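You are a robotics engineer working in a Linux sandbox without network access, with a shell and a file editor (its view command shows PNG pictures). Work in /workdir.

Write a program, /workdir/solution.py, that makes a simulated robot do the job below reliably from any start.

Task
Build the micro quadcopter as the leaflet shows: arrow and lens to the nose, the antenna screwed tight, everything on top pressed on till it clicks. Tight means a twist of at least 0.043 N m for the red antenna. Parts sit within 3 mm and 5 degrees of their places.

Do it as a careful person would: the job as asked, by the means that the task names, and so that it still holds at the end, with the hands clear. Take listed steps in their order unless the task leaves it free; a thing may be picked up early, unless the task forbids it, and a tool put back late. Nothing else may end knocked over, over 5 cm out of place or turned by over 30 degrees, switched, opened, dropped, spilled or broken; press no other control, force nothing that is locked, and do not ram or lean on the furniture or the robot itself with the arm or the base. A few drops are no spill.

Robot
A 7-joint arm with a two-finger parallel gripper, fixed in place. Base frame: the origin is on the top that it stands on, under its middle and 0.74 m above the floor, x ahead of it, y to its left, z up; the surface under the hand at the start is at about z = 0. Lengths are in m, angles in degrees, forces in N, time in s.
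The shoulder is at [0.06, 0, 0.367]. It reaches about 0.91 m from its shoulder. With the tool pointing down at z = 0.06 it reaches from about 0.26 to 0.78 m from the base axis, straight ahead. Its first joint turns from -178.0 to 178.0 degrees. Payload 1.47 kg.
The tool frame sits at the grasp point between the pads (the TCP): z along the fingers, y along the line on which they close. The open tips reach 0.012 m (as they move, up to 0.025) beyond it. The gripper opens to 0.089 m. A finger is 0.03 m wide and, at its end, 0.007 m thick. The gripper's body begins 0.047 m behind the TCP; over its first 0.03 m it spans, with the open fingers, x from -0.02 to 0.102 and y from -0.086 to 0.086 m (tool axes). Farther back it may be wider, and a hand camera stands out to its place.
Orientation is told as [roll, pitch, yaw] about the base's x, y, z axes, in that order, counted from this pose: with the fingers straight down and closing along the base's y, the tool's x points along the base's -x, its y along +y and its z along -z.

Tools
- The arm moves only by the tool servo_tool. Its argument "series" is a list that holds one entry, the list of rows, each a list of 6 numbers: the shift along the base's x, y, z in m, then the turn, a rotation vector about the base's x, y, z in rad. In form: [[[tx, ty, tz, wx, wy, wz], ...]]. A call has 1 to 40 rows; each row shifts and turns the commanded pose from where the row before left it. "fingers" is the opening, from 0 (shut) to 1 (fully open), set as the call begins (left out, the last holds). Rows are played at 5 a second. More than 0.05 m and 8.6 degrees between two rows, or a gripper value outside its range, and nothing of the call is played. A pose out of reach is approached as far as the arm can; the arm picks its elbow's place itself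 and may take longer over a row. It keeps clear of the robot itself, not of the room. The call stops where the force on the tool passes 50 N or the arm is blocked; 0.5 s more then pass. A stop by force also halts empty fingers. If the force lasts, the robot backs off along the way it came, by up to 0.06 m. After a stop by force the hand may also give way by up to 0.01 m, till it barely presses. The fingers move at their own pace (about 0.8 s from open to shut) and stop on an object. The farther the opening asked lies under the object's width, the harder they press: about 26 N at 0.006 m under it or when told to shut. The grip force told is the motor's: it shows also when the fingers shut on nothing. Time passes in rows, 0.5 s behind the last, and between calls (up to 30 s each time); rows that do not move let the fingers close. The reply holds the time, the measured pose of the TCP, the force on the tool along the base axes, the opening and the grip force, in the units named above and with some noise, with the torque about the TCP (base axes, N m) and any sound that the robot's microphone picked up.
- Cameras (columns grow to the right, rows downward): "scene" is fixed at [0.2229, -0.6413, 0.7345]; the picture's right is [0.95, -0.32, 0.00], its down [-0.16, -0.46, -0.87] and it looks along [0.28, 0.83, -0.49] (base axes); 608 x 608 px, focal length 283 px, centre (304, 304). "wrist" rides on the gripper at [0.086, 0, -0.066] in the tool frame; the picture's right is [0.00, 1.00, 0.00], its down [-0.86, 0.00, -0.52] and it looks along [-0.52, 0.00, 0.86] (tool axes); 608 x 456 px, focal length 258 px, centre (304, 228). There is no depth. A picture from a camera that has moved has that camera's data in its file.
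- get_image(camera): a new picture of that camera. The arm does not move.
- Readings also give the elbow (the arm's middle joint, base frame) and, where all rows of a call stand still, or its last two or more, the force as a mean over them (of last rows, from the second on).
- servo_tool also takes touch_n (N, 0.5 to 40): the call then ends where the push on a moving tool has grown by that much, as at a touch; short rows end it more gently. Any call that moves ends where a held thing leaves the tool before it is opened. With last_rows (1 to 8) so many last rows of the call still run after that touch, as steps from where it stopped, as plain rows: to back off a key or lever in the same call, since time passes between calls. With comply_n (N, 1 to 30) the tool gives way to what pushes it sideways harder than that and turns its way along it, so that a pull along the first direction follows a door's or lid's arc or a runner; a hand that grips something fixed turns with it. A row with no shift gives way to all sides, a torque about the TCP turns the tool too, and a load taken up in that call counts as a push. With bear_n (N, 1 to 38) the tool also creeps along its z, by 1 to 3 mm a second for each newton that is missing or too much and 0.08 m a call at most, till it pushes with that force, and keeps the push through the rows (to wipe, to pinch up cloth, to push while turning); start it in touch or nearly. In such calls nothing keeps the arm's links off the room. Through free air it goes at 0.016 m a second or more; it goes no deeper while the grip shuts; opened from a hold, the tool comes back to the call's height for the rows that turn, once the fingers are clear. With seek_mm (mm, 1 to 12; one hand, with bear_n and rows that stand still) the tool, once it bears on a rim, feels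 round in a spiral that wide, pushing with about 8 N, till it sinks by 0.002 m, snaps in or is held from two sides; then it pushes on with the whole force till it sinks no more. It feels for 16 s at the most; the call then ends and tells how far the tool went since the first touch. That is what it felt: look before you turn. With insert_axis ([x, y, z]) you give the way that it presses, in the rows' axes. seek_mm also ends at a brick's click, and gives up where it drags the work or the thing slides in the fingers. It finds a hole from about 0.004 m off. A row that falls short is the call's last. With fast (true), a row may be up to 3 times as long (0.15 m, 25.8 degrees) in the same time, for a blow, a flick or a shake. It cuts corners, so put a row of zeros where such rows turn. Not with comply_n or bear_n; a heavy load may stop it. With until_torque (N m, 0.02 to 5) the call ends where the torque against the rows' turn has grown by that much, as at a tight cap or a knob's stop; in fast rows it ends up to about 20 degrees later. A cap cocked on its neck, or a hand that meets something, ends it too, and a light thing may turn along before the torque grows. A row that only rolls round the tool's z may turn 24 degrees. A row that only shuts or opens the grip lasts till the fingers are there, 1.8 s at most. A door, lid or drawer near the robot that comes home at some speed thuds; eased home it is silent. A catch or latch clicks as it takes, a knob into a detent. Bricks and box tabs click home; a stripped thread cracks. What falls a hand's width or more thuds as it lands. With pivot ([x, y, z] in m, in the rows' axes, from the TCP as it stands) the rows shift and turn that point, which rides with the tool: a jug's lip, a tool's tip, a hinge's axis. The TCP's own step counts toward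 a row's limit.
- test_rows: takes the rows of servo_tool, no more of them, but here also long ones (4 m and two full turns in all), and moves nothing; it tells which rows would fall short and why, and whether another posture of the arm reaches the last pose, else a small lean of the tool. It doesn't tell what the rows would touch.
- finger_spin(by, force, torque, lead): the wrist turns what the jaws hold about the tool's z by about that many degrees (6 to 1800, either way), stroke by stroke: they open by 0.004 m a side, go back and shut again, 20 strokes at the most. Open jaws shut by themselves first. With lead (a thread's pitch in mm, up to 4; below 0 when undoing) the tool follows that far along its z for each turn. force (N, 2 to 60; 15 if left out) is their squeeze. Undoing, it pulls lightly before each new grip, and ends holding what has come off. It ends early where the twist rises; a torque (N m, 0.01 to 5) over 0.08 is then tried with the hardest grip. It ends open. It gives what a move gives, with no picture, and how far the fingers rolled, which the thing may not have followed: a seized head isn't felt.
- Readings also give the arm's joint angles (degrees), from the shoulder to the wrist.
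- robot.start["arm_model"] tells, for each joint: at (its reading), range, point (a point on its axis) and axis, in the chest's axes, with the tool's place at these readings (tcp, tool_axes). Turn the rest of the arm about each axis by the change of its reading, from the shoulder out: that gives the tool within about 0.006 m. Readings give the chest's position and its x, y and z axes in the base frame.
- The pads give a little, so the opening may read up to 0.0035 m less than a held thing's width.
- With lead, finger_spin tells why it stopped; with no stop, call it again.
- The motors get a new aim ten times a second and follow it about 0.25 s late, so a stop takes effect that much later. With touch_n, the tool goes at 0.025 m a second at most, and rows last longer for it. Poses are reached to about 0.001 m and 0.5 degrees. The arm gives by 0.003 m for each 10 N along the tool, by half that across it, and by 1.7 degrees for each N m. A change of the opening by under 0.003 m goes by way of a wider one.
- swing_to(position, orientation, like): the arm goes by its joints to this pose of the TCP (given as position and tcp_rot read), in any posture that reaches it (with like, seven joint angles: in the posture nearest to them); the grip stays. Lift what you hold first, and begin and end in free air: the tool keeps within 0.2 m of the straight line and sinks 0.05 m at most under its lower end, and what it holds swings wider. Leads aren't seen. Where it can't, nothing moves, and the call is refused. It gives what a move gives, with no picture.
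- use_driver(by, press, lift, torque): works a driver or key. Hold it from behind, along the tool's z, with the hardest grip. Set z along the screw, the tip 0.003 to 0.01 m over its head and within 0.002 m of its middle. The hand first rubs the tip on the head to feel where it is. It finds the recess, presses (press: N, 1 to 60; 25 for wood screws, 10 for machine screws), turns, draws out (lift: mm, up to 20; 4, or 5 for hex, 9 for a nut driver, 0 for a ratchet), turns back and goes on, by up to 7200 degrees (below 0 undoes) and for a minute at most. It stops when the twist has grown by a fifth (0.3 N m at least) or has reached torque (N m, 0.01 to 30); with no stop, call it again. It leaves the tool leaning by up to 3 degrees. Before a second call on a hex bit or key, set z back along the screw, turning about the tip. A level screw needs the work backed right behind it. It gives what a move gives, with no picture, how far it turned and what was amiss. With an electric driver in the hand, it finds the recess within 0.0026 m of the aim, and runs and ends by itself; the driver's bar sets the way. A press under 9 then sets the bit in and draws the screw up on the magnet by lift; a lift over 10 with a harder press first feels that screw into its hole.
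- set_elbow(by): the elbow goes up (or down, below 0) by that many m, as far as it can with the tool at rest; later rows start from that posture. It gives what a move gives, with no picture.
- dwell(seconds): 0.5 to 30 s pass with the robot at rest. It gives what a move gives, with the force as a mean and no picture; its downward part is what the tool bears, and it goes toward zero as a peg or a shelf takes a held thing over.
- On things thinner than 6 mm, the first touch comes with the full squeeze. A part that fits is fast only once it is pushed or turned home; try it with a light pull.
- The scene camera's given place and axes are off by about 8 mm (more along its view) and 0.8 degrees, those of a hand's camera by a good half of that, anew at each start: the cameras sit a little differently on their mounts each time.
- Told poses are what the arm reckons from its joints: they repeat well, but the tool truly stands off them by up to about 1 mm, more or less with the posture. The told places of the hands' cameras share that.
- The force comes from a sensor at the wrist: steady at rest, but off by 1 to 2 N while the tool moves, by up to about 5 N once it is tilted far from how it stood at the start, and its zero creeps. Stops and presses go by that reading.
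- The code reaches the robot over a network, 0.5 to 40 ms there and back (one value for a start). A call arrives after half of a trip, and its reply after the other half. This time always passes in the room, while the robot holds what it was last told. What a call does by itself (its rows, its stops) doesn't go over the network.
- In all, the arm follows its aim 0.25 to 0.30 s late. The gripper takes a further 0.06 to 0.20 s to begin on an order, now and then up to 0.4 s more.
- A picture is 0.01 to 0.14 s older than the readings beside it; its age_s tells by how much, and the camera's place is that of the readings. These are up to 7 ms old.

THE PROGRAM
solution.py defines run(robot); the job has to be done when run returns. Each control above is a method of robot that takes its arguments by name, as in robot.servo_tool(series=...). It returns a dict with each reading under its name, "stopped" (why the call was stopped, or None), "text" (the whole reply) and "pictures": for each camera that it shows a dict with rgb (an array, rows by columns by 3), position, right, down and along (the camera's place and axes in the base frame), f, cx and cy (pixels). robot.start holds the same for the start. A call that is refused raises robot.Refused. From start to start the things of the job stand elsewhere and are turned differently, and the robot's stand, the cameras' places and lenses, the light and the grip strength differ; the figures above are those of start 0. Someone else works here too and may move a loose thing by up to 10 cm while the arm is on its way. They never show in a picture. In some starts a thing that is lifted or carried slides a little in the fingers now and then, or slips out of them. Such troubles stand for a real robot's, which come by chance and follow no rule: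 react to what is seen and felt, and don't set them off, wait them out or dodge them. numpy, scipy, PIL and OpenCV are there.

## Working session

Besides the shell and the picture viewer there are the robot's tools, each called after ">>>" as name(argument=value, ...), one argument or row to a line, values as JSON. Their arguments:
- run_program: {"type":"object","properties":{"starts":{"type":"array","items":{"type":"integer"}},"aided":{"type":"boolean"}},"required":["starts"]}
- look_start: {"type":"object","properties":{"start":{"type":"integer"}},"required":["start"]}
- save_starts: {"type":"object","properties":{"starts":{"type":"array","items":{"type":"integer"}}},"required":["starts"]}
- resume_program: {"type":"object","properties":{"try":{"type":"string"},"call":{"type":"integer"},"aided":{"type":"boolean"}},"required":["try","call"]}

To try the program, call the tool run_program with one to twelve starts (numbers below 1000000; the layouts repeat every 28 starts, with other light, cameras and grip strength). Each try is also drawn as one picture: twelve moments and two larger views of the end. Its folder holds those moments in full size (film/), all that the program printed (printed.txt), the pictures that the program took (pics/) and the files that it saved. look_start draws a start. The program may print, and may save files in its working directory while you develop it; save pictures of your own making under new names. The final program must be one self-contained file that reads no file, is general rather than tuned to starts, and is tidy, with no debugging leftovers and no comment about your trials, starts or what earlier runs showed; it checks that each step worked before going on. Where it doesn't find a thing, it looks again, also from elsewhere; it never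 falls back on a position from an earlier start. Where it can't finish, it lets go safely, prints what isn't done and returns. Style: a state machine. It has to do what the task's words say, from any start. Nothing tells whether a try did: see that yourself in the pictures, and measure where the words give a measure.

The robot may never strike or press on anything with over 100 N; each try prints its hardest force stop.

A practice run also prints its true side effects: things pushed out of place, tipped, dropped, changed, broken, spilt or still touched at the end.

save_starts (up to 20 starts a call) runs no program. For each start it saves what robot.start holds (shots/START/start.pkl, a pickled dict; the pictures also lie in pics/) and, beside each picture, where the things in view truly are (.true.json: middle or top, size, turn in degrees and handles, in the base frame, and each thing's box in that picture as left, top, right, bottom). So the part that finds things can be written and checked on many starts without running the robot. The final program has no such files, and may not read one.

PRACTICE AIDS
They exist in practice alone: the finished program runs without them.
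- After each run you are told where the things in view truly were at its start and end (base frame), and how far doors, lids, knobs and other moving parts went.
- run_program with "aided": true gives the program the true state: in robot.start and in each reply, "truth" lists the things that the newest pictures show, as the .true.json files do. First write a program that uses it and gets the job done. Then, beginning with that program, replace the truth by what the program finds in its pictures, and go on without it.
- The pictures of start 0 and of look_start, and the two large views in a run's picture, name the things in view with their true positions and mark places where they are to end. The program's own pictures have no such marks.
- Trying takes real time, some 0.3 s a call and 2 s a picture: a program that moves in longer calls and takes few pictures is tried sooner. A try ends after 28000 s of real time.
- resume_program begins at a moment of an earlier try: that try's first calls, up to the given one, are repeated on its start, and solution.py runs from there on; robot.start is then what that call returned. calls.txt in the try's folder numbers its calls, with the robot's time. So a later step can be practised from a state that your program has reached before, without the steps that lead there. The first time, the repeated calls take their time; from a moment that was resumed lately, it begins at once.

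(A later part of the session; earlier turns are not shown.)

```bash
cd /workdir && cat src/d_search.py src/e_arm.py src/f_parts.py
```

```text
def colour_centre(colour, sights, guess, radius):
    """The point near guess on which the pictures centre a patch of this colour."""
    point = guess
    disc = grid(*[np.linspace(-1, 1, 41)] * 2)
    disc = disc[norm(disc, axis=1) < 1]
    for _ in range(3):
        stiffness = np.diag([1e-3, 1e-3, .05])
        pull = stiffness @ guess
        for sight in sights:
            view, local = sight.view, transform(inverse(sight.camera), point[None])[0]
            pixels = view.pixels(local) + disc * radius * view.focal / max(local[2], .05)
            weights = likeness(view.sample(pixels), COLOURS.index(colour)) ** 2
            weights *= view.sample(pixels, view.free)
            if weights.mean() > .005:
                ray = unit(sight.camera[:3, :3] @ np.r_[weights @ pixels / weights.sum() - view.centre, view.focal])
                across = np.eye(3) - np.outer(ray, ray)
                stiffness, pull = stiffness + across, pull + across @ origin(sight.camera)
        point = np.linalg.solve(stiffness, pull)
    return point


def blending(shape, colour, sights, fitted):
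    """How much of what lies just around a fitted body has the body's own colour."""
    total, count = 0, 1
    for sight in sights:
        outline, _, local = sight.features(shape, fitted[None], True)
        rim = outline[:, outline[0, :, 7] == NOTHING]
        points = transform(local, rim[..., :3] + 3 * MM * rim[..., 3:6])
        if points.size:
            seen = sight.seen(points, True)
            total += (likeness(sight.view.sample(sight.view.pixels(points)), COLOURS.index(colour)) * seen).sum()
            count += seen.sum()
    return total / count


def distinct(poses, scores, count, degrees=12):
    """The best of the poses, leaving out those that repeat a better one."""
    kept = []
    for k in np.argsort(-scores):
        twins = (np.einsum('nij,ij->n', poses[kept, :3, :3], poses[k, :3, :3]) > 1 + 2 * np.cos(np.radians(degrees)))
        if not (twins & (norm(origin(poses[kept]) - origin(poses[k]), axis=1) < 3 * MM)).any():
            kept.append(k)
        if len(kept) == count:
            break
    return poses[kept]


QUARTER_TURNS = pose(Rotation.create_group('O').as_matrix())


def search(shape, colour, spins, sights, guess, implausible, sigma=LOOSE):
    """Finds a body in any attitude near guess. Returns (pose, score) pairs, the best first."""
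    patch = shape.patch(colour)
    centre = patch.mean(0)
    point = colour_centre(colour, sights, guess, norm(patch - centre, axis=1).max() + 6 * MM)
    tilts = np.array([align(Z, up) for up in [Z, -Z, *directions(36)]])
    poses = shift(point) @ (tilts[:, None] @ turn(Z, spins)).reshape(-1, 4, 4) @ shift(-centre)
    scale = np.mean([s.view.focal / norm(origin(s.camera) - point) for s in sights])
    far = float(np.clip(.25 * shape.radius * scale, 4, 12))

    def narrow(poses, reaches, count):
        poses = refine(shape, sights, poses, reaches, sigma)
        return distinct(poses, agreement(shape, sights, poses) - implausible(poses), count)

    poses = narrow(poses, (far, far * .7, 4), 30)
    poses = narrow(poses, (far * .6, 4, 3, 2), 6)
    twins = poses[0] @ shift(shape.middle) @ QUARTER_TURNS @ shift(-shape.middle)
    poses = narrow(np.concatenate([poses, twins]), (far * .6, 4, 3, 2), 4)
    fits = [polish(shape, sights, p, sigma) for p in poses]
    return sorted([(p, score - implausible(p[None])[0]) for p, score in fits], key=lambda fit: -fit[1])


def fit_in_hand(shape, view, hold):
    """Fits a held body, which may have slid down and swung about the pads. Returns its hold and a score."""
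    closing = view.tool[:3, 1]
    level = shift(origin(view.tool)) @ turn(Z, np.degrees(np.arctan2(-closing[0], closing[1])))
    sights, guess = [Sight(view, in_hand=True, frame=level)], inverse(level) @ view.tool @ hold
    middle = shift(shape.middle)
    pivot = origin(guess @ middle)
    fits = [polish(shape, sights, guess, STILL, (4, 3, 2, 1.5))]
    for sigma, swings in ((SLIDING, [0]), (SWINGING, [-25, 0, 25])):
        moves = shift(pivot - np.outer([0, .003, .007, .012], Z))[:, None] @ turn(Y, swings) @ shift(-pivot)
        poses = refine(shape, sights, moves.reshape(-1, 4, 4) @ guess, (10, 7, 5, 3), sigma)
        fits += [polish(shape, sights, p, sigma) for p in distinct(poses, agreement(shape, sights, poses), 2, 5)]

    def merit(fit):
        moved, turned = apart(guess @ middle, fit[0] @ middle)
        return fit[1] - .04 * ramp(moved, .001, .002) - .14 * ramp(turned, 1, 10)

    fitted, score = max(fits, key=merit)
    return inverse(view.tool) @ level @ fitted, score


# --------------------------------------------------------------------------------------------- arm

def tool_pose(reading):
    rotation = Rotation.from_euler('xyz', reading['tcp_rot'], degrees=True)
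    return pose(rotation.as_matrix(), reading['position']) @ FINGERS_DOWN


def camera_pose(picture):
    rotation = Rotation.from_matrix(np.transpose([picture['right'], picture['down'], picture['along']]))
    return pose(rotation.as_matrix(), picture['position'])


class Kinematics:
    """The arm's geometry, for many postures at once."""
    # The joint ranges that keep off the stops, and off the stretched elbow and wrist: at rest, and in passing.
    EASY = np.array([[-165, 165], [-100, 105], [-60, 60], [31, 170], [-130, 130], [7, 165], [-160, 160]])
    PASSING = np.array([[-170, 170], [-105, 110], [-60, 60], [28, 174], [-140, 140], [3, 170], [-172, 172]])

    def __init__(self, start):
        model, chest = start['arm_model'], pose(np.transpose(start['chest axes']), start['chest position'])
        self.joints, self.tool = np.array(model['at']), tool_pose(start)
        self.points, self.axes = transform(chest, model['point']), unit(model['axis'] @ chest[:3, :3].T)

    def forward(self, joints):
        """The tool's pose, and a point on each joint's axis with that axis."""
        moved, points, axes = pose(position=np.zeros((len(joints), 3))), [], []
        for point, axis, angles in zip(self.points, self.axes, (joints - self.joints).T):
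            points.append(transform(moved, point[None])[:, 0])
            axes.append(moved[:, :3, :3] @ axis)
            moved = moved @ shift(point) @ turn(axis, angles) @ shift(-point)
        return moved @ self.tool, np.stack(points, 1), np.stack(axes, 1)

    def solve(self, tools, limits=EASY):
        """Joint angles for each tool pose, with the elbow up, and whether they reach it within the limits."""
        wrists = origin(tools) - .2 * tools[:, :3, 2] - self.points[0]
        joints = np.tile([0., 10, 0, 100, 0, 70, 0], (len(tools), 1))
        joints[:, 0] = np.degrees(np.arctan2(wrists[:, 1], wrists[:, 0]))
        twist = inverse(self.forward(joints)[0]) @ tools
        joints[:, 6] = np.degrees(np.arctan2(twist[:, 1, 0] - twist[:, 0, 1], twist[:, 0, 0] + twist[:, 1, 1]))
        for _ in range(16):
            reached, points, axes = self.forward(joints)
            error = difference(reached, tools) * (1, 1, 1, .3, .3, .3)
            jacobian = np.concatenate([np.cross(axes, origin(reached)[:, None] - points), .3 * axes], -1)
            damped = np.swapaxes(jacobian, 1, 2) @ jacobian + 1e-4 * np.eye(6)
            step = np.degrees(jacobian @ np.linalg.solve(damped, error[..., None]))[..., 0]
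            joints += step / np.maximum(abs(step).max(1, keepdims=True) / 25, 1)
        joints[:, 6] = (joints[:, 6] + 180) % 360 - 180
        inside = ((joints > limits[:, 0]) & (joints < limits[:, 1])).all(1)
        return joints, inside & (norm(error, axis=1) < MM)


class Arm:
    """The robot's controls in terms of poses."""

    def __init__(self, robot):
        self.robot, self.reading, self.kinematics = robot, robot.start, Kinematics(robot.start)
        self.mount = self.told_mount = inverse(self.tool) @ camera_pose(robot.start['pictures']['wrist'])
        self.gains = 1
        self.aim = self.tool    # where the rows so far have led: the measured pose without its scatter
        self.snaps = 0          # how many catches were heard taking hold
        self.pops = []          # where the tool was each time that one was heard letting go

    @property
    def tool(self):
        return tool_pose(self.reading)

    @property
    def opening(self):
        return float(np.clip(self.reading['grip_width'], 0, FULL_OPENING))

    @property
    def force(self):
        return np.array(self.reading['force'])

    @property
    def contortion(self):
        """By how many degrees a joint has drifted from the posture that the plans reckon with."""
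        return abs(self.reading['joint angles'] - self.kinematics.solve(self.tool[None])[0][0]).max()

    def listen(self, reply):
        sounds = str(reply.get('heard'))
        self.snaps += sounds.count('snap')
        self.pops += [origin(self.tool)] * sounds.count('pop')
        return reply

    def look(self):
        picture = self.listen(self.robot.get_image(camera='wrist'))['pictures']['wrist']
        tool = pose((camera_pose(picture) @ inverse(self.told_mount))[:3, :3], origin(self.tool))
        return View(picture, tool, self.opening, self.mount, self.gains)

    def balance_white(self, frame):
        """Sets the gains that give the board around the frame its usual colour."""
        self.gains = 1
        view = self.look()
        points = transform(frame, grid(np.linspace(-.25, .25, 40), np.linspace(-.11, .11, 20), [-.008]))
        rgb = view.sample(view.project(points))[view.shows(points)] + 1
        self.gains = np.array([.85, 1, 1]) / np.median(rgb / rgb[:, 1:2], axis=0)

    @staticmethod
    def rows(poses, stride=.04):
        """The rows that lead through these poses."""
        steps = difference(poses[:-1], poses[1:])
        counts = np.maximum(norm(steps[:, :3], axis=1) / stride, np.degrees(norm(steps[:, 3:], axis=1)) / 8)
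        counts = counts.astype(int) + 1
        return np.repeat(steps / counts[:, None], counts, axis=0)

    def objection(self, poses):
        """What the robot itself has against a way that begins at the tool and leads through these poses."""
        rows = difference(np.array([self.aim, *poses[:-1]]), np.array(poses))
        return self.robot.test_rows(series=[rows.tolist()]).get('would fall short')

    def play(self, rows, **options):
        """Returns why the rows were stopped, or None."""
        for first in range(0, len(rows), 40):
            self.reading = self.robot.servo_tool(series=[rows[first:first + 40].tolist()], **options)
            if self.listen(self.reading)['stopped']:
                self.aim = self.tool
                return self.reading['stopped']
        return None

    def follow(self, poses, stride=.04, **options):
        """Moves freely through the poses. Returns why that was stopped, or None."""
        stopped = self.play(self.rows(np.array([self.aim, *poses]), stride), **options)
        if not stopped:
            off, turned = apart(poses[-1], self.tool)
            drift = difference(poses[-1], self.tool) * (.3 if off < .003 and turned < 2 else 1)
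            self.aim = advance(poses[-1], drift)
        return stopped

    def urge(self, offset):
        """Shifts the aim by one short step, against something that may hold the tool back."""
        self.aim = shift(offset) @ self.aim
        self.play(np.r_[offset, 0, 0, 0][None])

    def set_opening(self, opening):
        self.play(np.zeros((1, 6)), fingers=float(np.clip(opening / FULL_OPENING, 0, 1)))

    def raise_elbow(self):
        with suppress(self.robot.Refused):
            self.reading = self.listen(self.robot.set_elbow(by=.3))
            self.aim = self.tool

    def swing(self, tool):
        joints = self.kinematics.solve(tool[None])[0][0]
        angles = Rotation.from_matrix((tool @ FINGERS_DOWN)[:3, :3]).as_euler('xyz', degrees=True)
        self.reading = self.listen(self.robot.swing_to(position=origin(tool).tolist(), orientation=angles.tolist(),
                                                       like=joints.tolist()))
        self.aim = self.tool

    def spin(self, degrees, **options):
        """Returns why the turning was stopped, or None."""
        self.reading = self.listen(self.robot.finger_spin(by=degrees, **options))
        self.aim = self.tool
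        return self.reading['stopped']


# ------------------------------------------------------------------------------------------- parts

MATCH = .4


class Pinch:
    """The ways to close the fingers along an axis on one point of a part (mm), the tips up to depth past it."""

    def __init__(self, axes, point, width, depth, cost=0.):
        self.width = width * MM
        side, sink = grid([0, -6, 6, -10, 10, -12.5, 12.5], np.unique([2, depth / 2 + 1, depth])).T
        pads = shift(np.c_[side * MM, 0 * side, sink * MM - fingertip(self.width)])
        aims = [shift(np.multiply(point, MM)) @ align(Y, axis) @ turn(Y, np.arange(0, 360, 10)) for axis in axes]
        self.tools = (np.concatenate(aims)[:, None] @ pads).reshape(-1, 4, 4)
        self.costs = np.resize(cost + .8 * (side / 12) ** 2 + .2 * (depth - sink), len(self.tools))


def level_axes(step):
    return turn(Z, np.arange(0, 360, step))[:, :3, 0]


class Joint(Enum):
    """How a part is held on the build."""
    PINS = auto()
    CATCH = auto()
    THREAD = auto()


@dataclass(eq=False)
class Kind:
    name: str
    shape: Shape
    colour: str     # the colour to look for
    spins: range    # turns about its own z to try in a search
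    symmetry: int   # how many turns about its own z leave it the same
    lead: float     # how far above its seat it first meets the build
    balance: float  # the height of its centre of mass
    rests: list     # its own directions that may point up while it lies flat
    pinches: list
    joint: Joint = Joint.CATCH
    push: float = 22  # the most that it may be pressed with (N)
    rim: float = 0    # the radius of its rim, if it is a ring

    @property
    def alike(self):
        return turn(Z, np.arange(self.symmetry) * 360 / self.symmetry)

    def in_doubt(self, fits):
        """Whether the best of the fits is weak, or has a close rival in another attitude."""
        (best, top), rivals = fits[0], fits[1:]
        return top < MATCH + .1 or any(score > top - .06 and apart(best @ self.alike, rival)[1].min() > 25
                                       for rival, score in rivals)


@lru_cache
def leaflet_steps():
    """The leaflet's steps in order: what goes on, and its seat on the frame."""
    def propeller(colour, sense):
        return Kind(f'{colour} propeller', Shape(propeller_shape(colour, sense)), colour, range(0, 180, 30), 2,
                    .007, .0055, [Z],
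                    [Pinch([Y, -Y], (0, 0, 7.5), 11.4, 4), Pinch(level_axes(60)[[1, 2, 4, 5]], (0, 0, 10.2), 11.4, 2, 2.5),
                     Pinch(level_axes(30)[[0, 1, 5, 6, 7, 11]], (0, 0, 10.4), 11.4, 2, 5),
                     Pinch([Y, -Y], (0, 0, 3.5), 11.4, 2, 1), Pinch([X, -X], (0, 0, 3.6), 49.2, 4, 3)])

    controller = Kind('flight controller', Shape(controller_shape()), 'circuit', range(0, 90, 30), 1,
                      .0096, .0062, [Z, -Z], [Pinch(level_axes(90), (0, 0, 4), 32.6, 2.5),
                                               *[Pinch([X, -X], (0, y, 4), 32.6, 2.5, 1) for y in (-9, 9)],
                                               *[Pinch([Y, -Y], (x, 0, 4), 32.6, 2.5, 1) for x in (-9, 9)]], Joint.PINS, 10)
    camera = Kind('camera', Shape(camera_shape()), 'blue', range(0, 90, 30), 1, .005, .0098, [Z, -Z, X, -X, -Y],
                  [Pinch([X, -X], (0, 0, 12), 18.6, 5), Pinch([Y, -Y], (0, -5, 12.3), 26.5, 5, 1),
                   Pinch([Z, -Z], (0, 0, 9.6), 19.2, 5, 1)])
    cover = Kind('cover', Shape(cover_shape()), 'yellow', range(0, 180, 30), 2, .013, .015, [Z, -Z, X, -X],
                 [Pinch([X, -X], (0, 0, 15), 38.4, 8), Pinch([Y, -Y], (0, 0, 20.5), 62.8, 6, 1),
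                  *[Pinch([X, -X], (0, y, 16), 38.4, 2, 1.5) for y in (-14, 14)]])
    battery = Kind('battery', Shape(battery_shape()), 'purple', range(0, 180, 30), 1, .006, .0096, [Z, -Z, X, -X],
                   [Pinch([X, -X], (0, 0, 13), 16.6, 5), Pinch([Y, -Y], (0, 0, 11), 57.2, 5, .7),
                    Pinch([Z, -Z], (0, 0, 9.6), 19.2, 5, 1)], push=5)
    antenna = Kind('antenna', Shape(antenna_shape()), 'red', range(1), 24, .007, .04, [Z],
                   [Pinch(level_axes(15), (0, 0, 50), 17.4, 7)], Joint.THREAD)
    duct = Kind('duct', Shape(duct_shape()), 'white', range(0, 120, 30), 3, .021, .0095, [Z, -Z],
                [Pinch(level_axes(15), (0, 0, 16), 58, 8)], rim=.028)
    orange, green = propeller('orange', 1), propeller('green', -1)
    steps = [(controller, (0, 0, 11)), (camera, (0, -46.5, 11)), (cover, (0, 0, 11)), (battery, (0, 0, 30.5)),
             (antenna, (0, 47, 16)), *[(duct, (x, y, 11)) for x, y in MOTORS],
             *[(orange if x * y > 0 else green, (x, y, 25.3)) for x, y in MOTORS]]
    return [Step(kind, shift(np.multiply(seat, MM))) for kind, seat in steps]


@dataclass(eq=False)
class Step:
    kind: Kind
    seat: np.ndarray

    @property
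    def seats(self):
        return self.seat @ self.kind.alike


@dataclass(eq=False)
class Item:
    """A part where it was last seen, with how well it matched and whether that was from near by."""
    kind: Kind
    pose: np.ndarray
    score: float = 1
    near: bool = True
    trouble: float = 0

    @property
    def centre(self):
        return origin(self.pose @ shift(self.kind.shape.middle))

    @property
    def cloud(self):
        return transform(self.pose, self.kind.shape.cloud)
```

```bash
cd /workdir && sed -n 262,300p src/h_planner.py; sed -n 1,32p src/g_room.py; cat src/b_models.py
```

```text
        a, b, middle = (np.r_[origin(p)[:2], max(low, min(low + lift, .36))] for p in (start, goal, self.room.frame))
        a, b = (p + .06 * inward * unit(middle - p) for p in (a, b))
        via = (a + b) / 2 * (1 - inward) + middle * inward
        turning = abs(heading(goal) - heading(start)) + abs(azimuth(b) - azimuth(a)) + lean(goal) + lean(start)
        across = 2 + 2 * int(max((norm(via - a) + norm(b - via)) / .036, turning / 8))
        up, down = (2 + 2 * int(norm(q - origin(p)) / .03) for p, q in ((start, a), (goal, b)))
        stages = np.cumsum([0, up, across // 2, across // 2, down])
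        along = partial(np.interp, np.arange(stages[-1] + 1), stages)
        points = np.transpose([along(axis) for axis in zip(origin(start), a, via, b, origin(goal))])
        poses = shift(points) @ blend(start, goal, along([0, 0, .5, 1, 1]), righting * along([0, 1, 1, 1, 0]))
        return poses, np.where(along([0, 1, 1, 1, 0]) < 1, -MM, .005)

    def route(self, goal, opening, hold=None):
        """A low way from the tool to goal that clears everything, also with a part held at hold; or None."""
        start = self.arm.tool
        for detour in DETOURS:
            poses, gaps = (column[1:] for column in self.detour(start, goal, *detour))
            if all(self.clear(p, opening, gap) and self.clears_part(p, hold, gap) for p, gap in zip(poses, gaps)):
                way = poses[1::2]
                if (self.reachable(way[1:], passing=True).all()
                        and not self.arm.objection(way[::-(len(way) // 30 + 1)][::-1])):
                    return list(way)
        return None

    def clears_part(self, tool, hold, margin):
        if hold is None:
            return True
        shape, at = self.handled.kind.shape, tool @ hold
        return (self.room.clearance(transform(at, shape.corners)).min() > margin
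                and self.misses(shape, at, self.obstacles, margin))


# -------------------------------------------------------------------------------------------- room

BOARD_HALF, BOARD_TOP = np.array([.29, .14]), .018
NEST_HALF, NEST_TOP = np.array([.072, .069]), .026
LEAFLET_HALF, LEAFLET_HEIGHT = np.array([.21, .0965]), .265
ROBOT_BOXES = [((-.3, -.139, .066), (.146, .222, .104)), ((-.3, -.12, 0), (.11, .18, .1)),
               ((-.03, -.09, 0), (.15, .09, .45))]
CELL = .002
PLANE = grid(np.arange(-260, 260) * CELL, np.arange(-200, 130) * CELL, [0]).reshape(520, -1, 3)


def find_board(views):
    """The frame's rough pose, from the blue board that it stands on. Its tail is put away from the robot."""
    cell, cells = .006, np.arange(-150, 151)
    floor = grid(cells * cell, cells * cell, [BOARD_TOP]).reshape(len(cells), -1, 3)
    evidence = np.zeros(floor.shape[:2], np.float32)
    for view in views:
        rgb = cv2.GaussianBlur(view.rgb, (0, 0), 1)
        blueness = (rgb[..., 1:].mean(2) - rgb[..., 0]) / (rgb.mean(2) + 20)
        ahead = transform(inverse(view.camera), floor)[..., 2] > .05
        evidence += ahead * view.sample(view.project(floor), ramp(blueness, .04, .1) - ramp(-blueness, .12, .2) / 2)
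    best, found = -np.inf, None
    for heading in turn(Z, np.arange(0, 180, 3)):
        local = abs(floor[90:-90, 90:-90] @ heading[:3, :3])[..., :2]
        beyond = (local - BOARD_HALF).max(-1)
        stencil = np.where(beyond < 0, 1. * (local.max(-1) > .06), -1. * (beyond < .03))
        response = cv2.filter2D(evidence, -1, stencil, borderType=cv2.BORDER_CONSTANT)
        if response.max() > best:
            best, found = response.max(), shift(floor.reshape(-1, 3)[response.argmax()]) @ heading
    facing = found[:3, 1] @ origin(found) > 0


# ------------------------------------------------------------------------------------------ models
# A part's origin is the middle of its underside. The frame's nose is at -y, its tail at +y.

MOTORS = grid([-50, 50], [-42, 42])


def jig_shape():
    """The rim of the frame's nest, and the pin on the board."""
    return painted('black', *mirrored(box(63.5, 68, -65, 65, 0, 8)), *mirrored(box(-68, 68, 60.5, 65, 0, 8), Y),
                   cylinder(4, -8, 0, (-123, 112)))


def frame_shape(zp=11.1, tp=2.5, zg=17.4, zm=25.3, bx=17.9, by=30.4, tx=11.9, ty=58, cx=11.1, cl=10.2, cy=-46.4, cw=1.2, cz=15.8, aw=3.7, ax=8, ay=12.2, rp=10.3, rm=6.7, sy=47, sr=3, sz=22.1, hr=3.9, hz=17.5, rs=1.2, zs=32.2):
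    solids = painted('black', plate(bx, by, 5, zp - tp, zp), plate(tx, ty, 4, zp - tp, zp))
    for motor in MOTORS:
        root = np.sign(motor) * (ax, ay)
        side = unit(motor - root)[::-1] * (aw, -aw)
        arm = prism([root + side, root - side, motor - side, motor + side], zp - tp, zp)
        solids += painted('black', arm, cylinder(rp, zp - tp, zp, motor), cylinder(rm, 0, zg, motor))
        solids += painted('yellow', cylinder(rm, zg, zm, motor))
        solids += painted('white', cylinder(rs, zm, zs, motor, 6),
                          cylinder(.8, zp, 20.6, np.sign(motor) * 12.75, 6))
    walls = mirrored(box(cx - cw, cx, -cl, cl, zp, cz)) + mirrored(box(-cx, cx, cl - cw, cl, zp, cz), Y)
    solids += painted('red', *[wall + cy * Y for wall in walls])
    solids += painted('white', *mirrored(cylinder(2, zp, 24, (0, 24.5), 8), Y))
    solids += painted('yellow', cylinder(sr, hz, sz, (0, sy), 12), cylinder(hr, zp, hz, (0, sy), 12))
    return solids


def controller_shape(h=16.3, z0=3, z1=5, g=12.8, gr=3, gz=7.3, c=7.9, cz=13.6, tb=6.5, ty=5.3, ta=7.5, k0=11.6, k1=15.8, ky=3.8, kz=7.9):
    grommets = [cylinder(gr, 0, gz, at, 12) for at in grid([-g, g], [-g, g])]
    arrow = prism([(-tb, ty), (tb, ty), (0, -ta)], cz, cz + .2)
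    return (painted('circuit', plate(h, h, 3, z0, z1)) + painted('blue', *grommets)
            + painted('black', box(-c, c, -c, c, z1, cz))
            + painted('white', arrow, *mirrored(box(k0, k1, -ky, ky, z1, kz))))


def camera_shape(h=9.3, hy=8.3, z=19.2, b=0.7, r=5.4, l=18.2, lz=12.3):
    lens = cylinder(r, -l, -hy, (0, lz))[:, [0, 2, 1]]
    return painted('blue', bevelled(h, hy, z, b)) + painted('black', lens)


def cover_shape(hx=19.2, hy=20.5, z0=17.8, z1=19.5, tx=10.9, ty=31.4, s0=17.8, sy=19.8, sz=4.1, r=4.4, py=24.6, r0=9.2, r1=10.9, ry=20, rz=25.2, e0=29.8, e1=31.4, ex=5.7, ez=23.2):
    return painted('yellow', box(-hx, hx, -hy, hy, z0, z1), box(-tx, tx, -ty, ty, z0, z1),
                   *mirrored(box(s0, hx, -sy, sy, sz, z0)), *mirrored(box(r0, r1, -ry, ry, z1, rz)),
                   *mirrored(cylinder(r, 0, z0, (0, py), 12), Y), *mirrored(box(-ex, ex, e0, e1, z1, ez), Y))


def battery_shape(hx=8.3, hy=28.6, z=19.2, b=1.3, lx=5.4, l0=-13, l1=22.8):
    return painted('purple', bevelled(hx, hy, z, b)) + painted('label', box(-lx, lx, l0, l1, z, z + .1))


def antenna_shape(r=8.7, z0=41.1, z1=59.2, b=0.9, sr=1.6, nr=5, nz=8.5, cr=3.6, cz=11):
    return (painted('red', lathe([(r - b, z0), (r, z0 + b), (r, z1 - b), (r - b, z1)]))
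            + painted('black', cylinder(sr, cz, z0, sides=8))
            + painted('yellow', cylinder(nr, 0, nz, sides=12), cylinder(cr, nz, cz, sides=12)))


def duct_shape(r1=29, r0=26.8, z=21.8, h0=7.8, h1=10.6, hz=5.8, sw=1.3, sz=2.4):
    spokes = transform(turn(Z, [0, 120, 240]), box(-sw, sw, h1 - .5, r0 + .5, 0, sz))
    return painted('white', *tube(r0, r1, 0, z, 24), *tube(h0, h1, 0, hz, 12), *spokes)


def propeller_shape(colour='orange', hand=1, r=5.7, z=12.5, z1=11.2, r1=3.9, bc=15, bl=9.6, bw=4.8, bz=3.6, pitch=23):
    blade = transform(turn(X, hand * pitch), prism(circle(1, 16) * (bl, bw), -.3, .3)) + (bc, 0, bz)
    return (painted(colour, lathe([(r, 0), (r, z1), (r1, z)]), blade, blade * (-1, -1, 1))
            + painted('black', cylinder(1.8, -.1, 0, sides=8)))
```

```bash
cd /workdir && cat src/c_vision.py; cat dev/lg.py; cat tmp/d9.py tmp/t5.py
```

```text
# -------------------------------------------------------------------------------------------- hand

FULL_OPENING = 0.0889
FINGERS_DOWN = pose(np.diag([-1., 1, -1]))


def fingertip(opening):
    """How far the fingertips reach beyond the TCP."""
    return np.sqrt(.055 ** 2 - (opening / 2 - .009) ** 2) - .03004


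def finger_solids(opening):
    pad, tip = opening / MM / 2, fingertip(opening) / MM
    sections = [(15, pad, pad + 7, tip), (15, pad, pad + 12, tip - 38), (17, pad + 2, pad + 35, tip - 56),
                (19, 12, 72, -100)]
    slices = [box(-x, x, inner, outer, z - .1, z) for x, inner, outer, z in sections]
    return [solid for pair in zip(slices, slices[1:]) for solid in mirrored(np.vstack(pair), Y)]


@lru_cache(maxsize=None)
def hand_model(opening_mm):
    """The hand as a shape in the tool's frame, and points along its edges."""
    camera = prism([(39, -60), (96, -60), (111, -80), (111, -128), (39, -128)], -51, 51)[:, [0, 2, 1]]
    knuckle = box(-21, 21, 45, 79 + opening_mm / 8, -100, min(opening_mm / 2 - 80, -45))
    shape = Shape(painted('black', *finger_solids(opening_mm * MM), *mirrored(knuckle, Y), camera,
                          box(-43, 43, -64, 64, -170, -72)))
    place, *_, solid = shape.edges
    return shape, np.vstack([shape.corners, place[solid < 2][::2], place[solid >= 2][::12]])


def hand(opening):
    return hand_model(round(opening / MM))


# ------------------------------------------------------------------------------------------ vision

class View:
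    """One wrist picture, with its colours evened out. Its camera stands at tool @ mount."""

    def __init__(self, picture, tool, opening, mount, gains=1):
        self.tool, self.opening, self.mount = tool, opening, mount
        self.focal, self.centre = picture['f'], np.array([picture['cx'], picture['cy']])
        rgb = picture['rgb'] * np.float32(gains)
        self.rgb = rgb * np.float32(125 / np.median(rgb[:len(rgb) * 2 // 3:4, ::4].max(-1)))

    @property
    def camera(self):
        return self.tool @ self.mount

    def pixels(self, local):
        return self.centre + self.focal * local[..., :2] / np.maximum(local[..., 2:], .01)

    def project(self, points):
        return self.pixels(transform(inverse(self.camera), points))

    def rays(self, pixels):
        local = np.concatenate([(pixels - self.centre) / self.focal, np.ones_like(pixels[..., :1])], -1)
        return unit(local @ self.camera[:3, :3].T)

    def sample(self, pixels, image=None, method=cv2.INTER_LINEAR):
        image = self.rgb if image is None else image
        at = (pixels - .5).astype(np.float32).reshape(-1, pixels.shape[-2], 2)
        values = [cv2.remap(image, at[k:k + 30000], None, method) for k in range(0, len(at), 30000)]
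        return np.concatenate(values).reshape(pixels.shape[:-1] + image.shape[2:])

    @cached_property
    def free(self):
        """1 where the picture shows the room, 0 where it may show the hand."""
        mask = np.zeros(self.rgb.shape[:2], np.uint8)
        mask[3:int(self.centre[1] + .62 * self.focal), 3:-3] = 1
        for solid in finger_solids(self.opening):
            corners = self.pixels(transform(inverse(self.mount), solid * MM))
            cv2.fillConvexPoly(mask, cv2.convexHull(corners.astype(np.int32)), 0)
        return cv2.erode(mask, np.ones((5, 5))).astype(np.float32)

    def shows(self, points):
        return self.sample(self.project(points), self.free) > .5


@dataclass
class Sight:
    """A view of a body, with the bodies that may hide it. The body's pose is sought in the given frame."""
    view: View
    hiding: list = field(default_factory=list)
    in_hand: bool = False
    frame: np.ndarray = field(default_factory=pose)

    @property
    def camera(self):
        return inverse(self.frame) @ self.view.camera

    def features(self, shape, poses, exact):
        """The outline and the patches of the shape at each pose, and the poses from the camera."""
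        local = inverse(self.camera) @ poses
        eyes = origin(inverse(local))
        if not exact:
            return *shape.sketch(eyes), local
        count = 500 if shape.radius > .05 else 220
        return shape.outline(eyes[0], count)[None], shape.patches(eyes[0], 150)[None], local

    def seen(self, points, exact):
        """Which of these points (camera frame) nothing known stands in front of."""
        pixels = self.view.pixels(points)
        seen = self.view.sample(pixels, self.view.free) > .5
        if self.in_hand:
            between_fingers = abs(transform(self.view.mount, points)[..., 1]) < self.view.opening / 2 + 2.5 * MM
            seen |= between_fingers & (abs(pixels - self.view.centre) < self.view.centre - 4).all(-1)
        for shape, at in self.hiding if exact else []:
            camera = inverse(at) @ self.camera
            rays = points[0] @ camera[:3, :3].T
            near = norm(np.cross(unit(rays), shape.middle - origin(camera)), axis=1) < shape.radius
            if near.any():
                seen[0, near] &= shape.cast(origin(camera), rays[near])[1] > .995
        return seen

    def match(self, outline, local, reach, exact):
        """Looks across each model edge for the picture's edge, up to reach pixels either way.

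        Returns the points in the camera frame, the gradient of their pixel offsets, the offsets
        found, the strength of each edge (0 to 1) and which points are in sight.
        """
        view = self.view
        points = transform(local, outline[..., :3])
        across = unit((outline[..., 3:6] @ np.swapaxes(local[:, :3, :3], 1, 2))[..., :2])
        step = max(reach / 6, .5 if exact else .75)
        gap = max(1, round(1.5 / step))
        half = int(np.ceil(reach / step))
        offsets = np.arange(-half - gap, half + gap + 1) * step
        lines = view.pixels(points)[..., None, :] + offsets[:, None] * across[..., None, :]
        if exact:
            along = across[..., None, ::-1] * (1, -1)
            rgb = sum(view.sample(lines + k * along, method=cv2.INTER_CUBIC) for k in (-1, 0, 1)) / 3
        else:
            rgb = view.sample(lines)
        inside = outline[..., 6:7].astype(int)
        own = likeness(rgb, inside)
        before, after = own[..., :-2 * gap], own[..., 2 * gap:]
        alike = outline[..., 7:8] == inside
        colour = np.where(alike, .8 * np.minimum(before, after), before * (1 - .7 * after))
        colour = np.where(inside == COLOURS.index('white'), .3 + .7 * np.maximum(colour, .6 * before), colour)
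        span = max(1, round(.9 / step))
        change = np.roll(rgb, -span, -2) - np.roll(rgb, span, -2)
        change = np.sqrt(np.einsum('...i,...i', change, change))[..., gap:-gap]
        offsets = offsets[gap:-gap]
        strength = colour * change / (change + 14) * 1.25
        best = (strength * np.exp(-.5 * (offsets / reach) ** 2)).argmax(-1)[..., None]
        for _ in range(2 if exact else 0):
            best = np.clip(best, 1, 2 * half - 1)
            best = best - 1 + np.take_along_axis(change, best + [-1, 0, 1], -1).argmax(-1)[..., None]
        best = np.clip(best, 1, 2 * half - 1)
        a, b, c = np.moveaxis(np.take_along_axis(change, best + [-1, 0, 1], -1), -1, 0)
        found = offsets[best[..., 0]] + step * np.clip((c - a) / np.maximum(4 * b - 2 * a - 2 * c, 1e-3), -1, 1)
        slant = -(across * points[..., :2]).sum(-1, keepdims=True) / points[..., 2:]
        gradient = np.concatenate([across, slant], -1) * view.focal / points[..., 2:]
        strength = np.minimum(np.take_along_axis(strength, best, -1)[..., 0], 1)
        return points, gradient, found, strength, self.seen(points, exact)


# How far a fit may stray from its guess: along x, y, z (m) and about them (rad).
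LOOSE = (.02, .02, .02, 1, 1, 1)
FLAT = (.02, .02, 1e-5, 1e-4, 1e-4, 1)
LEVEL = (.02, .02, .01, .02, .02, 1)
STILL = (.0006, .0006, .0006, .02, .012, .1)
SLIDING = (.0006, .0006, .005, .02, .012, .1)
SWINGING = (.0006, .0006, .005, .02, .5, .3)


def robust_step(jacobian, offsets, weights, reach, drift, sigma):
    """The step that best explains the edge offsets, given the drift so far from a prior guess."""
    stiffness, step = 1 / np.square(sigma), np.zeros_like(drift)
    for spread in (reach, reach / 2, reach / 4):
        residual = offsets - np.einsum('nki,ni->nk', jacobian, step)
        weighted = np.swapaxes(jacobian * (weights / (1 + (residual / spread) ** 2))[..., None], 1, 2)
        step = np.linalg.solve(weighted @ jacobian + np.diag(stiffness),
                               weighted @ offsets[..., None] - (stiffness * drift)[..., None])[..., 0]
    return step


def pose_jacobian(camera, points, gradient, pivots):
    gradient = gradient @ camera[:3, :3].T
    return np.concatenate([gradient, np.cross(transform(camera, points) - pivots[:, None], gradient)], -1)


def refine(shape, sights, poses, reaches, sigma=LOOSE, exact=False):
    """Draws each of the poses toward the edges in the pictures; an exact fit takes a single pose."""
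    start = poses = poses @ shift(shape.middle)
    for reach in reaches:
        rows = []
        for sight in sights:
            outline, _, local = sight.features(shape, poses @ shift(-shape.middle), exact)
            points, gradient, found, strength, seen = sight.match(outline, local, reach, exact)
            weights = strength * seen * 150 / max(outline.shape[1], 1) / reach
            rows.append((pose_jacobian(sight.camera, points, gradient, origin(poses)), found, weights))
        rows = [np.concatenate(column, 1) for column in zip(*rows)]
        poses = advance(poses, robust_step(*rows, reach, difference(start, poses), sigma))
    return poses @ shift(-shape.middle)


def agreement(shape, sights, poses, exact=False):
    """How well the pictures bear out each pose, from 0 to 1."""
    total, weight = 0, 1e-6
    for sight in sights:
        outline, patches, local = sight.features(shape, poses, exact)
        _, _, found, strength, seen = sight.match(outline, local, 2, exact)
        edges = (strength * np.exp(-.5 * (found / (.8 if exact else 1.1)) ** 2) * seen).sum(1)
        points = transform(local, patches[..., :3])
        shown = sight.seen(points, exact)
        colours = likeness(sight.view.sample(sight.view.pixels(points)), patches[..., 3].astype(int))
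        share = seen.mean(1)
        total += share * (.6 * edges / (seen.sum(1) + 1) + .4 * (colours * shown).sum(1) / (shown.sum(1) + 1))
        weight += share
    return total / np.maximum(weight, .5)


def polish(shape, sights, start, sigma=LOOSE, reaches=(2.5, 1.5, 1.5)):
    fitted = refine(shape, sights, start[None], reaches, sigma, exact=True)
    return fitted[0], agreement(shape, sights, fitted, exact=True)[0]


def locate(shape, sight, guess, sigma):
    """The best fit of a body that may stand a few cm beside the guess, with its score."""
    offsets = np.linspace(-.032, .032, 9)
    poses = refine(shape, [sight], shift(grid(offsets, offsets, [0])) @ guess, (8, 6, 4, 3, 2), sigma)
    poses = distinct(poses, agreement(shape, [sight], poses), 4)
    return max((polish(shape, [sight], p, sigma) for p in poses), key=lambda fit: fit[1])


def calibrate(shape, sights, start):
    """Fits the camera's mount together with the pose of a body that lies flat; returns both.

    The first rounds go by where each picture alone puts the body, the later ones by the edges.
    """
    mount = told = sights[0].view.mount
    body, alone = start, [locate(shape, sight, start, LEVEL) for sight in sights]
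    alone = [(inverse(sight.camera) @ fitted, score) for sight, (fitted, score) in zip(sights, alone)]
    for reach in (40, 20, 10, 4, 3, 2, 1.5, 1.5):
        rows = []
        for sight, (fitted, score) in zip(sights, alone):
            outline, _, local = sight.features(shape, body[None], True)
            points, gradient, found, strength, seen = sight.match(outline, local, reach, True)
            if reach > 5:
                found = (gradient * (transform(fitted, outline[..., :3]) - points)).sum(-1)
                strength = ramp(score, .3, .6)
            of_body = pose_jacobian(sight.camera, points, gradient, origin(body)[None])
            of_mount = -pose_jacobian(mount, points, gradient, origin(mount)[None])
            rows.append((np.concatenate([of_body, of_mount], -1), found, strength * seen / reach))
        rows = [np.concatenate(column, 1) for column in zip(*rows)]
        drift = np.r_[difference(start, body), difference(told, mount)][None]
        step = robust_step(*rows, reach, drift, FLAT + (.005,) * 3 + (.01,) * 3)[0]
        body, mount = advance(body, step[:6]), advance(mount, step[6:])
        for sight in sights:
            sight.view.mount = mount
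    return body, mount
import sys,time,pickle,glob,re; sys.path.insert(0,'/workdir/dev')
import importlib, prog
from prog import *
from mont import montage
from off import overlay, text
from PIL import Image
exec(open('/workdir/dev/trace.py').read())
np.set_printoptions(precision=2,suppress=True,linewidth=160)
class Fake:
    Refused=type('Refused',(Exception,),{})
    def __init__(s,start): s.start=start
    def test_rows(s,**k): return {}
class Log:
    def __init__(s,name):
        s.dir=sorted(glob.glob(f'/workdir/runs/{name}'))[0]; s.e=[]
        with open(s.dir+'/log.pkl','rb') as f:
            while True:
                try: s.e.append(pickle.load(f))
                except EOFError: break
        s.start=s.e[0][1]
        s.v={e[1]:e for e in s.e if e[0]=='view'}
        s.states=[e for e in s.e if e[0]=='state']
        fs=sorted(glob.glob(s.dir+'/pics/*_wrist.png'),key=lambda f:int(f.split('/')[-1].split('_')[0]))
        s.files=dict(zip(list(s.v)[::-1],fs[::-1]))
    def rgb(s,n): return np.array(Image.open(s.files[n]).convert('RGB'))
    def view(s,n,mount=None):
        _,n,tool,op,m,gains,f,c=s.v[n]
        return View(dict(f=f,cx=c[0],cy=c[1],rgb=s.rgb(n)),tool,op,m if mount is None else mount,gains)
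    def views(s,a,b,mount=None): return [s.view(n,mount) for n in s.v if a<=n<=b]
    def state(s,n,name=None):
        return [e for e in s.states if e[2]<=n and (name is None or e[1]==name)][-1]
    def builder(s,n,name=None):
        e=s.state(n,name); b=Builder(Fake(s.start)); _restore(b,e[3]); T=e[3]['tool']
        b.arm.reading=dict(s.start,position=origin(T),tcp_rot=Rotation.from_matrix((T@FINGERS_DOWN)[:3,:3]).as_euler('xyz',degrees=True),grip_width=e[3]['opening'])
        return b
fmt=_fmt
def whole(v,bodies=(),scale=1,gamma=.75,label=None):
    im=cv2.resize((255*np.clip(v.rgb/255.,0,1)**gamma).astype(np.uint8),None,fx=scale,fy=scale,interpolation=cv2.INTER_CUBIC)
    for shape,T in bodies:
        o,_,local=Sight(v).features(shape,T[None],True); P=transform(local,o[...,:3])[0]
        for p in v.pixels(P[P[:,2]>.02])*scale: cv2.circle(im,(int(p[0]),int(p[1])),0,(255,0,255),-1)
    im=im[::-1,::-1].copy()
    return text(im,label) if label else im
def zoom(v,point,size=.12,out=400,bodies=(),gamma=.75,label=None):
    loc=transform(inverse(v.camera),np.array(point)[None])[0]; c=v.pixels(loc); w=size*v.focal/max(loc[2],.05); s=out/w
    A=np.array([[s,0,out/2-s*(c[0]-.5)],[0,s,out/2-s*(c[1]-.5)]])
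    im=cv2.warpAffine(v.rgb,A,(out,out),flags=cv2.INTER_CUBIC); im=(255*np.clip(im/255.,0,1)**gamma).astype(np.uint8)
    for shape,T in bodies:
        o,_,local=Sight(v).features(shape,T[None],True); P=transform(local,o[...,:3])[0]
        for p in (v.pixels(P[P[:,2]>.02])-c)*s+out/2: cv2.circle(im,(int(round(p[0])),int(round(p[1]))),1,(255,0,255),-1)
    im=im[::-1,::-1].copy()
    return text(im,label) if label else im
def flat(v,T,cx,cy,size,z=0,out=600,step=.01,gamma=.75):
    g=(np.arange(out)-out/2+.5)*size/out; Xg,Yg=np.meshgrid(g+cx,cy-g)
    P=transform(T,np.stack([Xg,Yg,Xg*0+z],-1)); im=v.sample(v.project(P),method=cv2.INTER_CUBIC)
    im=(255*np.clip(im/255.,0,1)**gamma).astype(np.uint8).copy()
    for x in np.arange(np.ceil((cx-size/2)/step),np.floor((cx+size/2)/step)+1)*step:
        for y in np.arange(np.ceil((cy-size/2)/step),np.floor((cy+size/2)/step)+1)*step:
            cv2.drawMarker(im,(int((x-cx)/size*out+out/2),int((cy-y)/size*out+out/2)),(255,0,255) if round(x/step)%5 or round(y/step)%5 else (0,255,0),cv2.MARKER_CROSS,3)
    return im
import sys; sys.path.insert(0,'/workdir/dev')
from lg import *
import collections
def why(b):
    P=b.planner(); item=b.item; print(item.kind.name,fmt(item.pose))
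    for pinch in item.kind.pinches:
        T=item.pose@pinch.tools; k=lean(T)<MOST_LEAN; n0=k.sum(); T=T[k]; G=pinch.tools[k]
        k=P.room.clearance(transform(T,hand(pinch.width)[0].corners)).min(1)>.7*MM; n1=k.sum(); T=T[k]; G=G[k]
        if not len(T): print(pinch.width,n0,n1); continue
        j,e=P.arm.kinematics.solve(T); r=P.reachable(T); rp=P.reachable(T,True)
        c=np.array([P.clear(t,pinch.width) for t in T]); w=np.array([cc and any(P.way_out(t,pinch.width+g,item) is not None for g in (.016,.011,.007)) for t,cc in zip(T,c)])
        print(pinch.width,'lean ok',n0,'corners',n1,'ik',e.sum(),'reach',r.sum(),'passing',rp.sum(),'clear',c.sum(),'way',w.sum(),'way&ik',(w&e).sum(),'way&pass',(w&rp).sum(),'way&reach',(w&r).sum())
        seen=set()
        for i in np.nonzero(w)[0]:
            key=(round(lean(T[i])/5),round(heading(T[i])/10))
            if key not in seen: seen.add(key); print('     lean',round(lean(T[i])),'head',round(heading(T[i])),j[i].round(),e[i],rp[i],r[i],'err',apart(P.arm.kinematics.forward(j[i:i+1])[0][0],T[i])[0].round(3))
if __name__=='__main__':
    L=Log(sys.argv[1])
    for n in sys.argv[2:]: why(L.builder(int(n),'grip'))
import sys; sys.path.insert(0,'/workdir/dev')
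from off import *
cal=pickle.load(open('/workdir/tmp/cal.pkl','rb'))
t=time.time(); steps=leaflet_steps(); print('steps',time.time()-t)
kinds=list(dict.fromkeys(s.kind for s in steps))
ims=[]
for f in RUNS:
    if sys.argv[1:] and not any(f.endswith('t%s/log.pkl'%a) for a in sys.argv[1:]): continue
    start,shots,parts,things=load(f); told=told_mount(start); B,m,g=cal[f]
    t=time.time()
    F=find_board([View(p,camera_pose(p),0,np.eye(4)) for p in start['pictures'].values()])
    room=Room(F); g2=g; s=room.find_frame(mkview(*shots[0][1:],told,told,g2))
    print(f[-16:-8],'board',np.array(apart(F,B))*[1000,1],'frame',np.array(apart(room.frame,B))*[1000,1],round(s,2),g2/g,end=' ')
    room.frame=room.jig=B
    V=[mkview(r,p,told,m,g) for tag,r,p in shots if tag in('top','survey')]
    room.find_leaflet(V); L=[x for x in things if 'leaflet' in x['name']][0]
    d=difference(shift([*L['centre'][:2],0])@turn(Z,L['yaw']),room.leaflet); print('leaflet',(d[:3]@B[:3,:3]*1000).round(),np.degrees(d[5]).round(1),len(V),'%.1fs'%(time.time()-t))
    t=time.time()
    for k in kinds: room.discover(k,sum(s.kind is k for s in steps),V)
    out=[]
    for it in room.loose:
        e=min(norm(it.centre-x['centre']) for x in things if it.kind.name in x['name'])
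        out.append('%s %.2f/%d%s'%(it.kind.name[:3],it.score,e*1000,'!!' if e>.012 else ''))
        if e>.008 and it.score>.4: ims+=[text(overlay(S,it.kind.shape,it.pose,200,90),f[-10:-8]+' %.2f'%it.score) for S in room.sights(V,it.centre,it)[:2]]
    print('   ',len(room.loose),', '.join(out),'%.1fs'%(time.time()-t))
if ims: montage(ims[:40],8)
```

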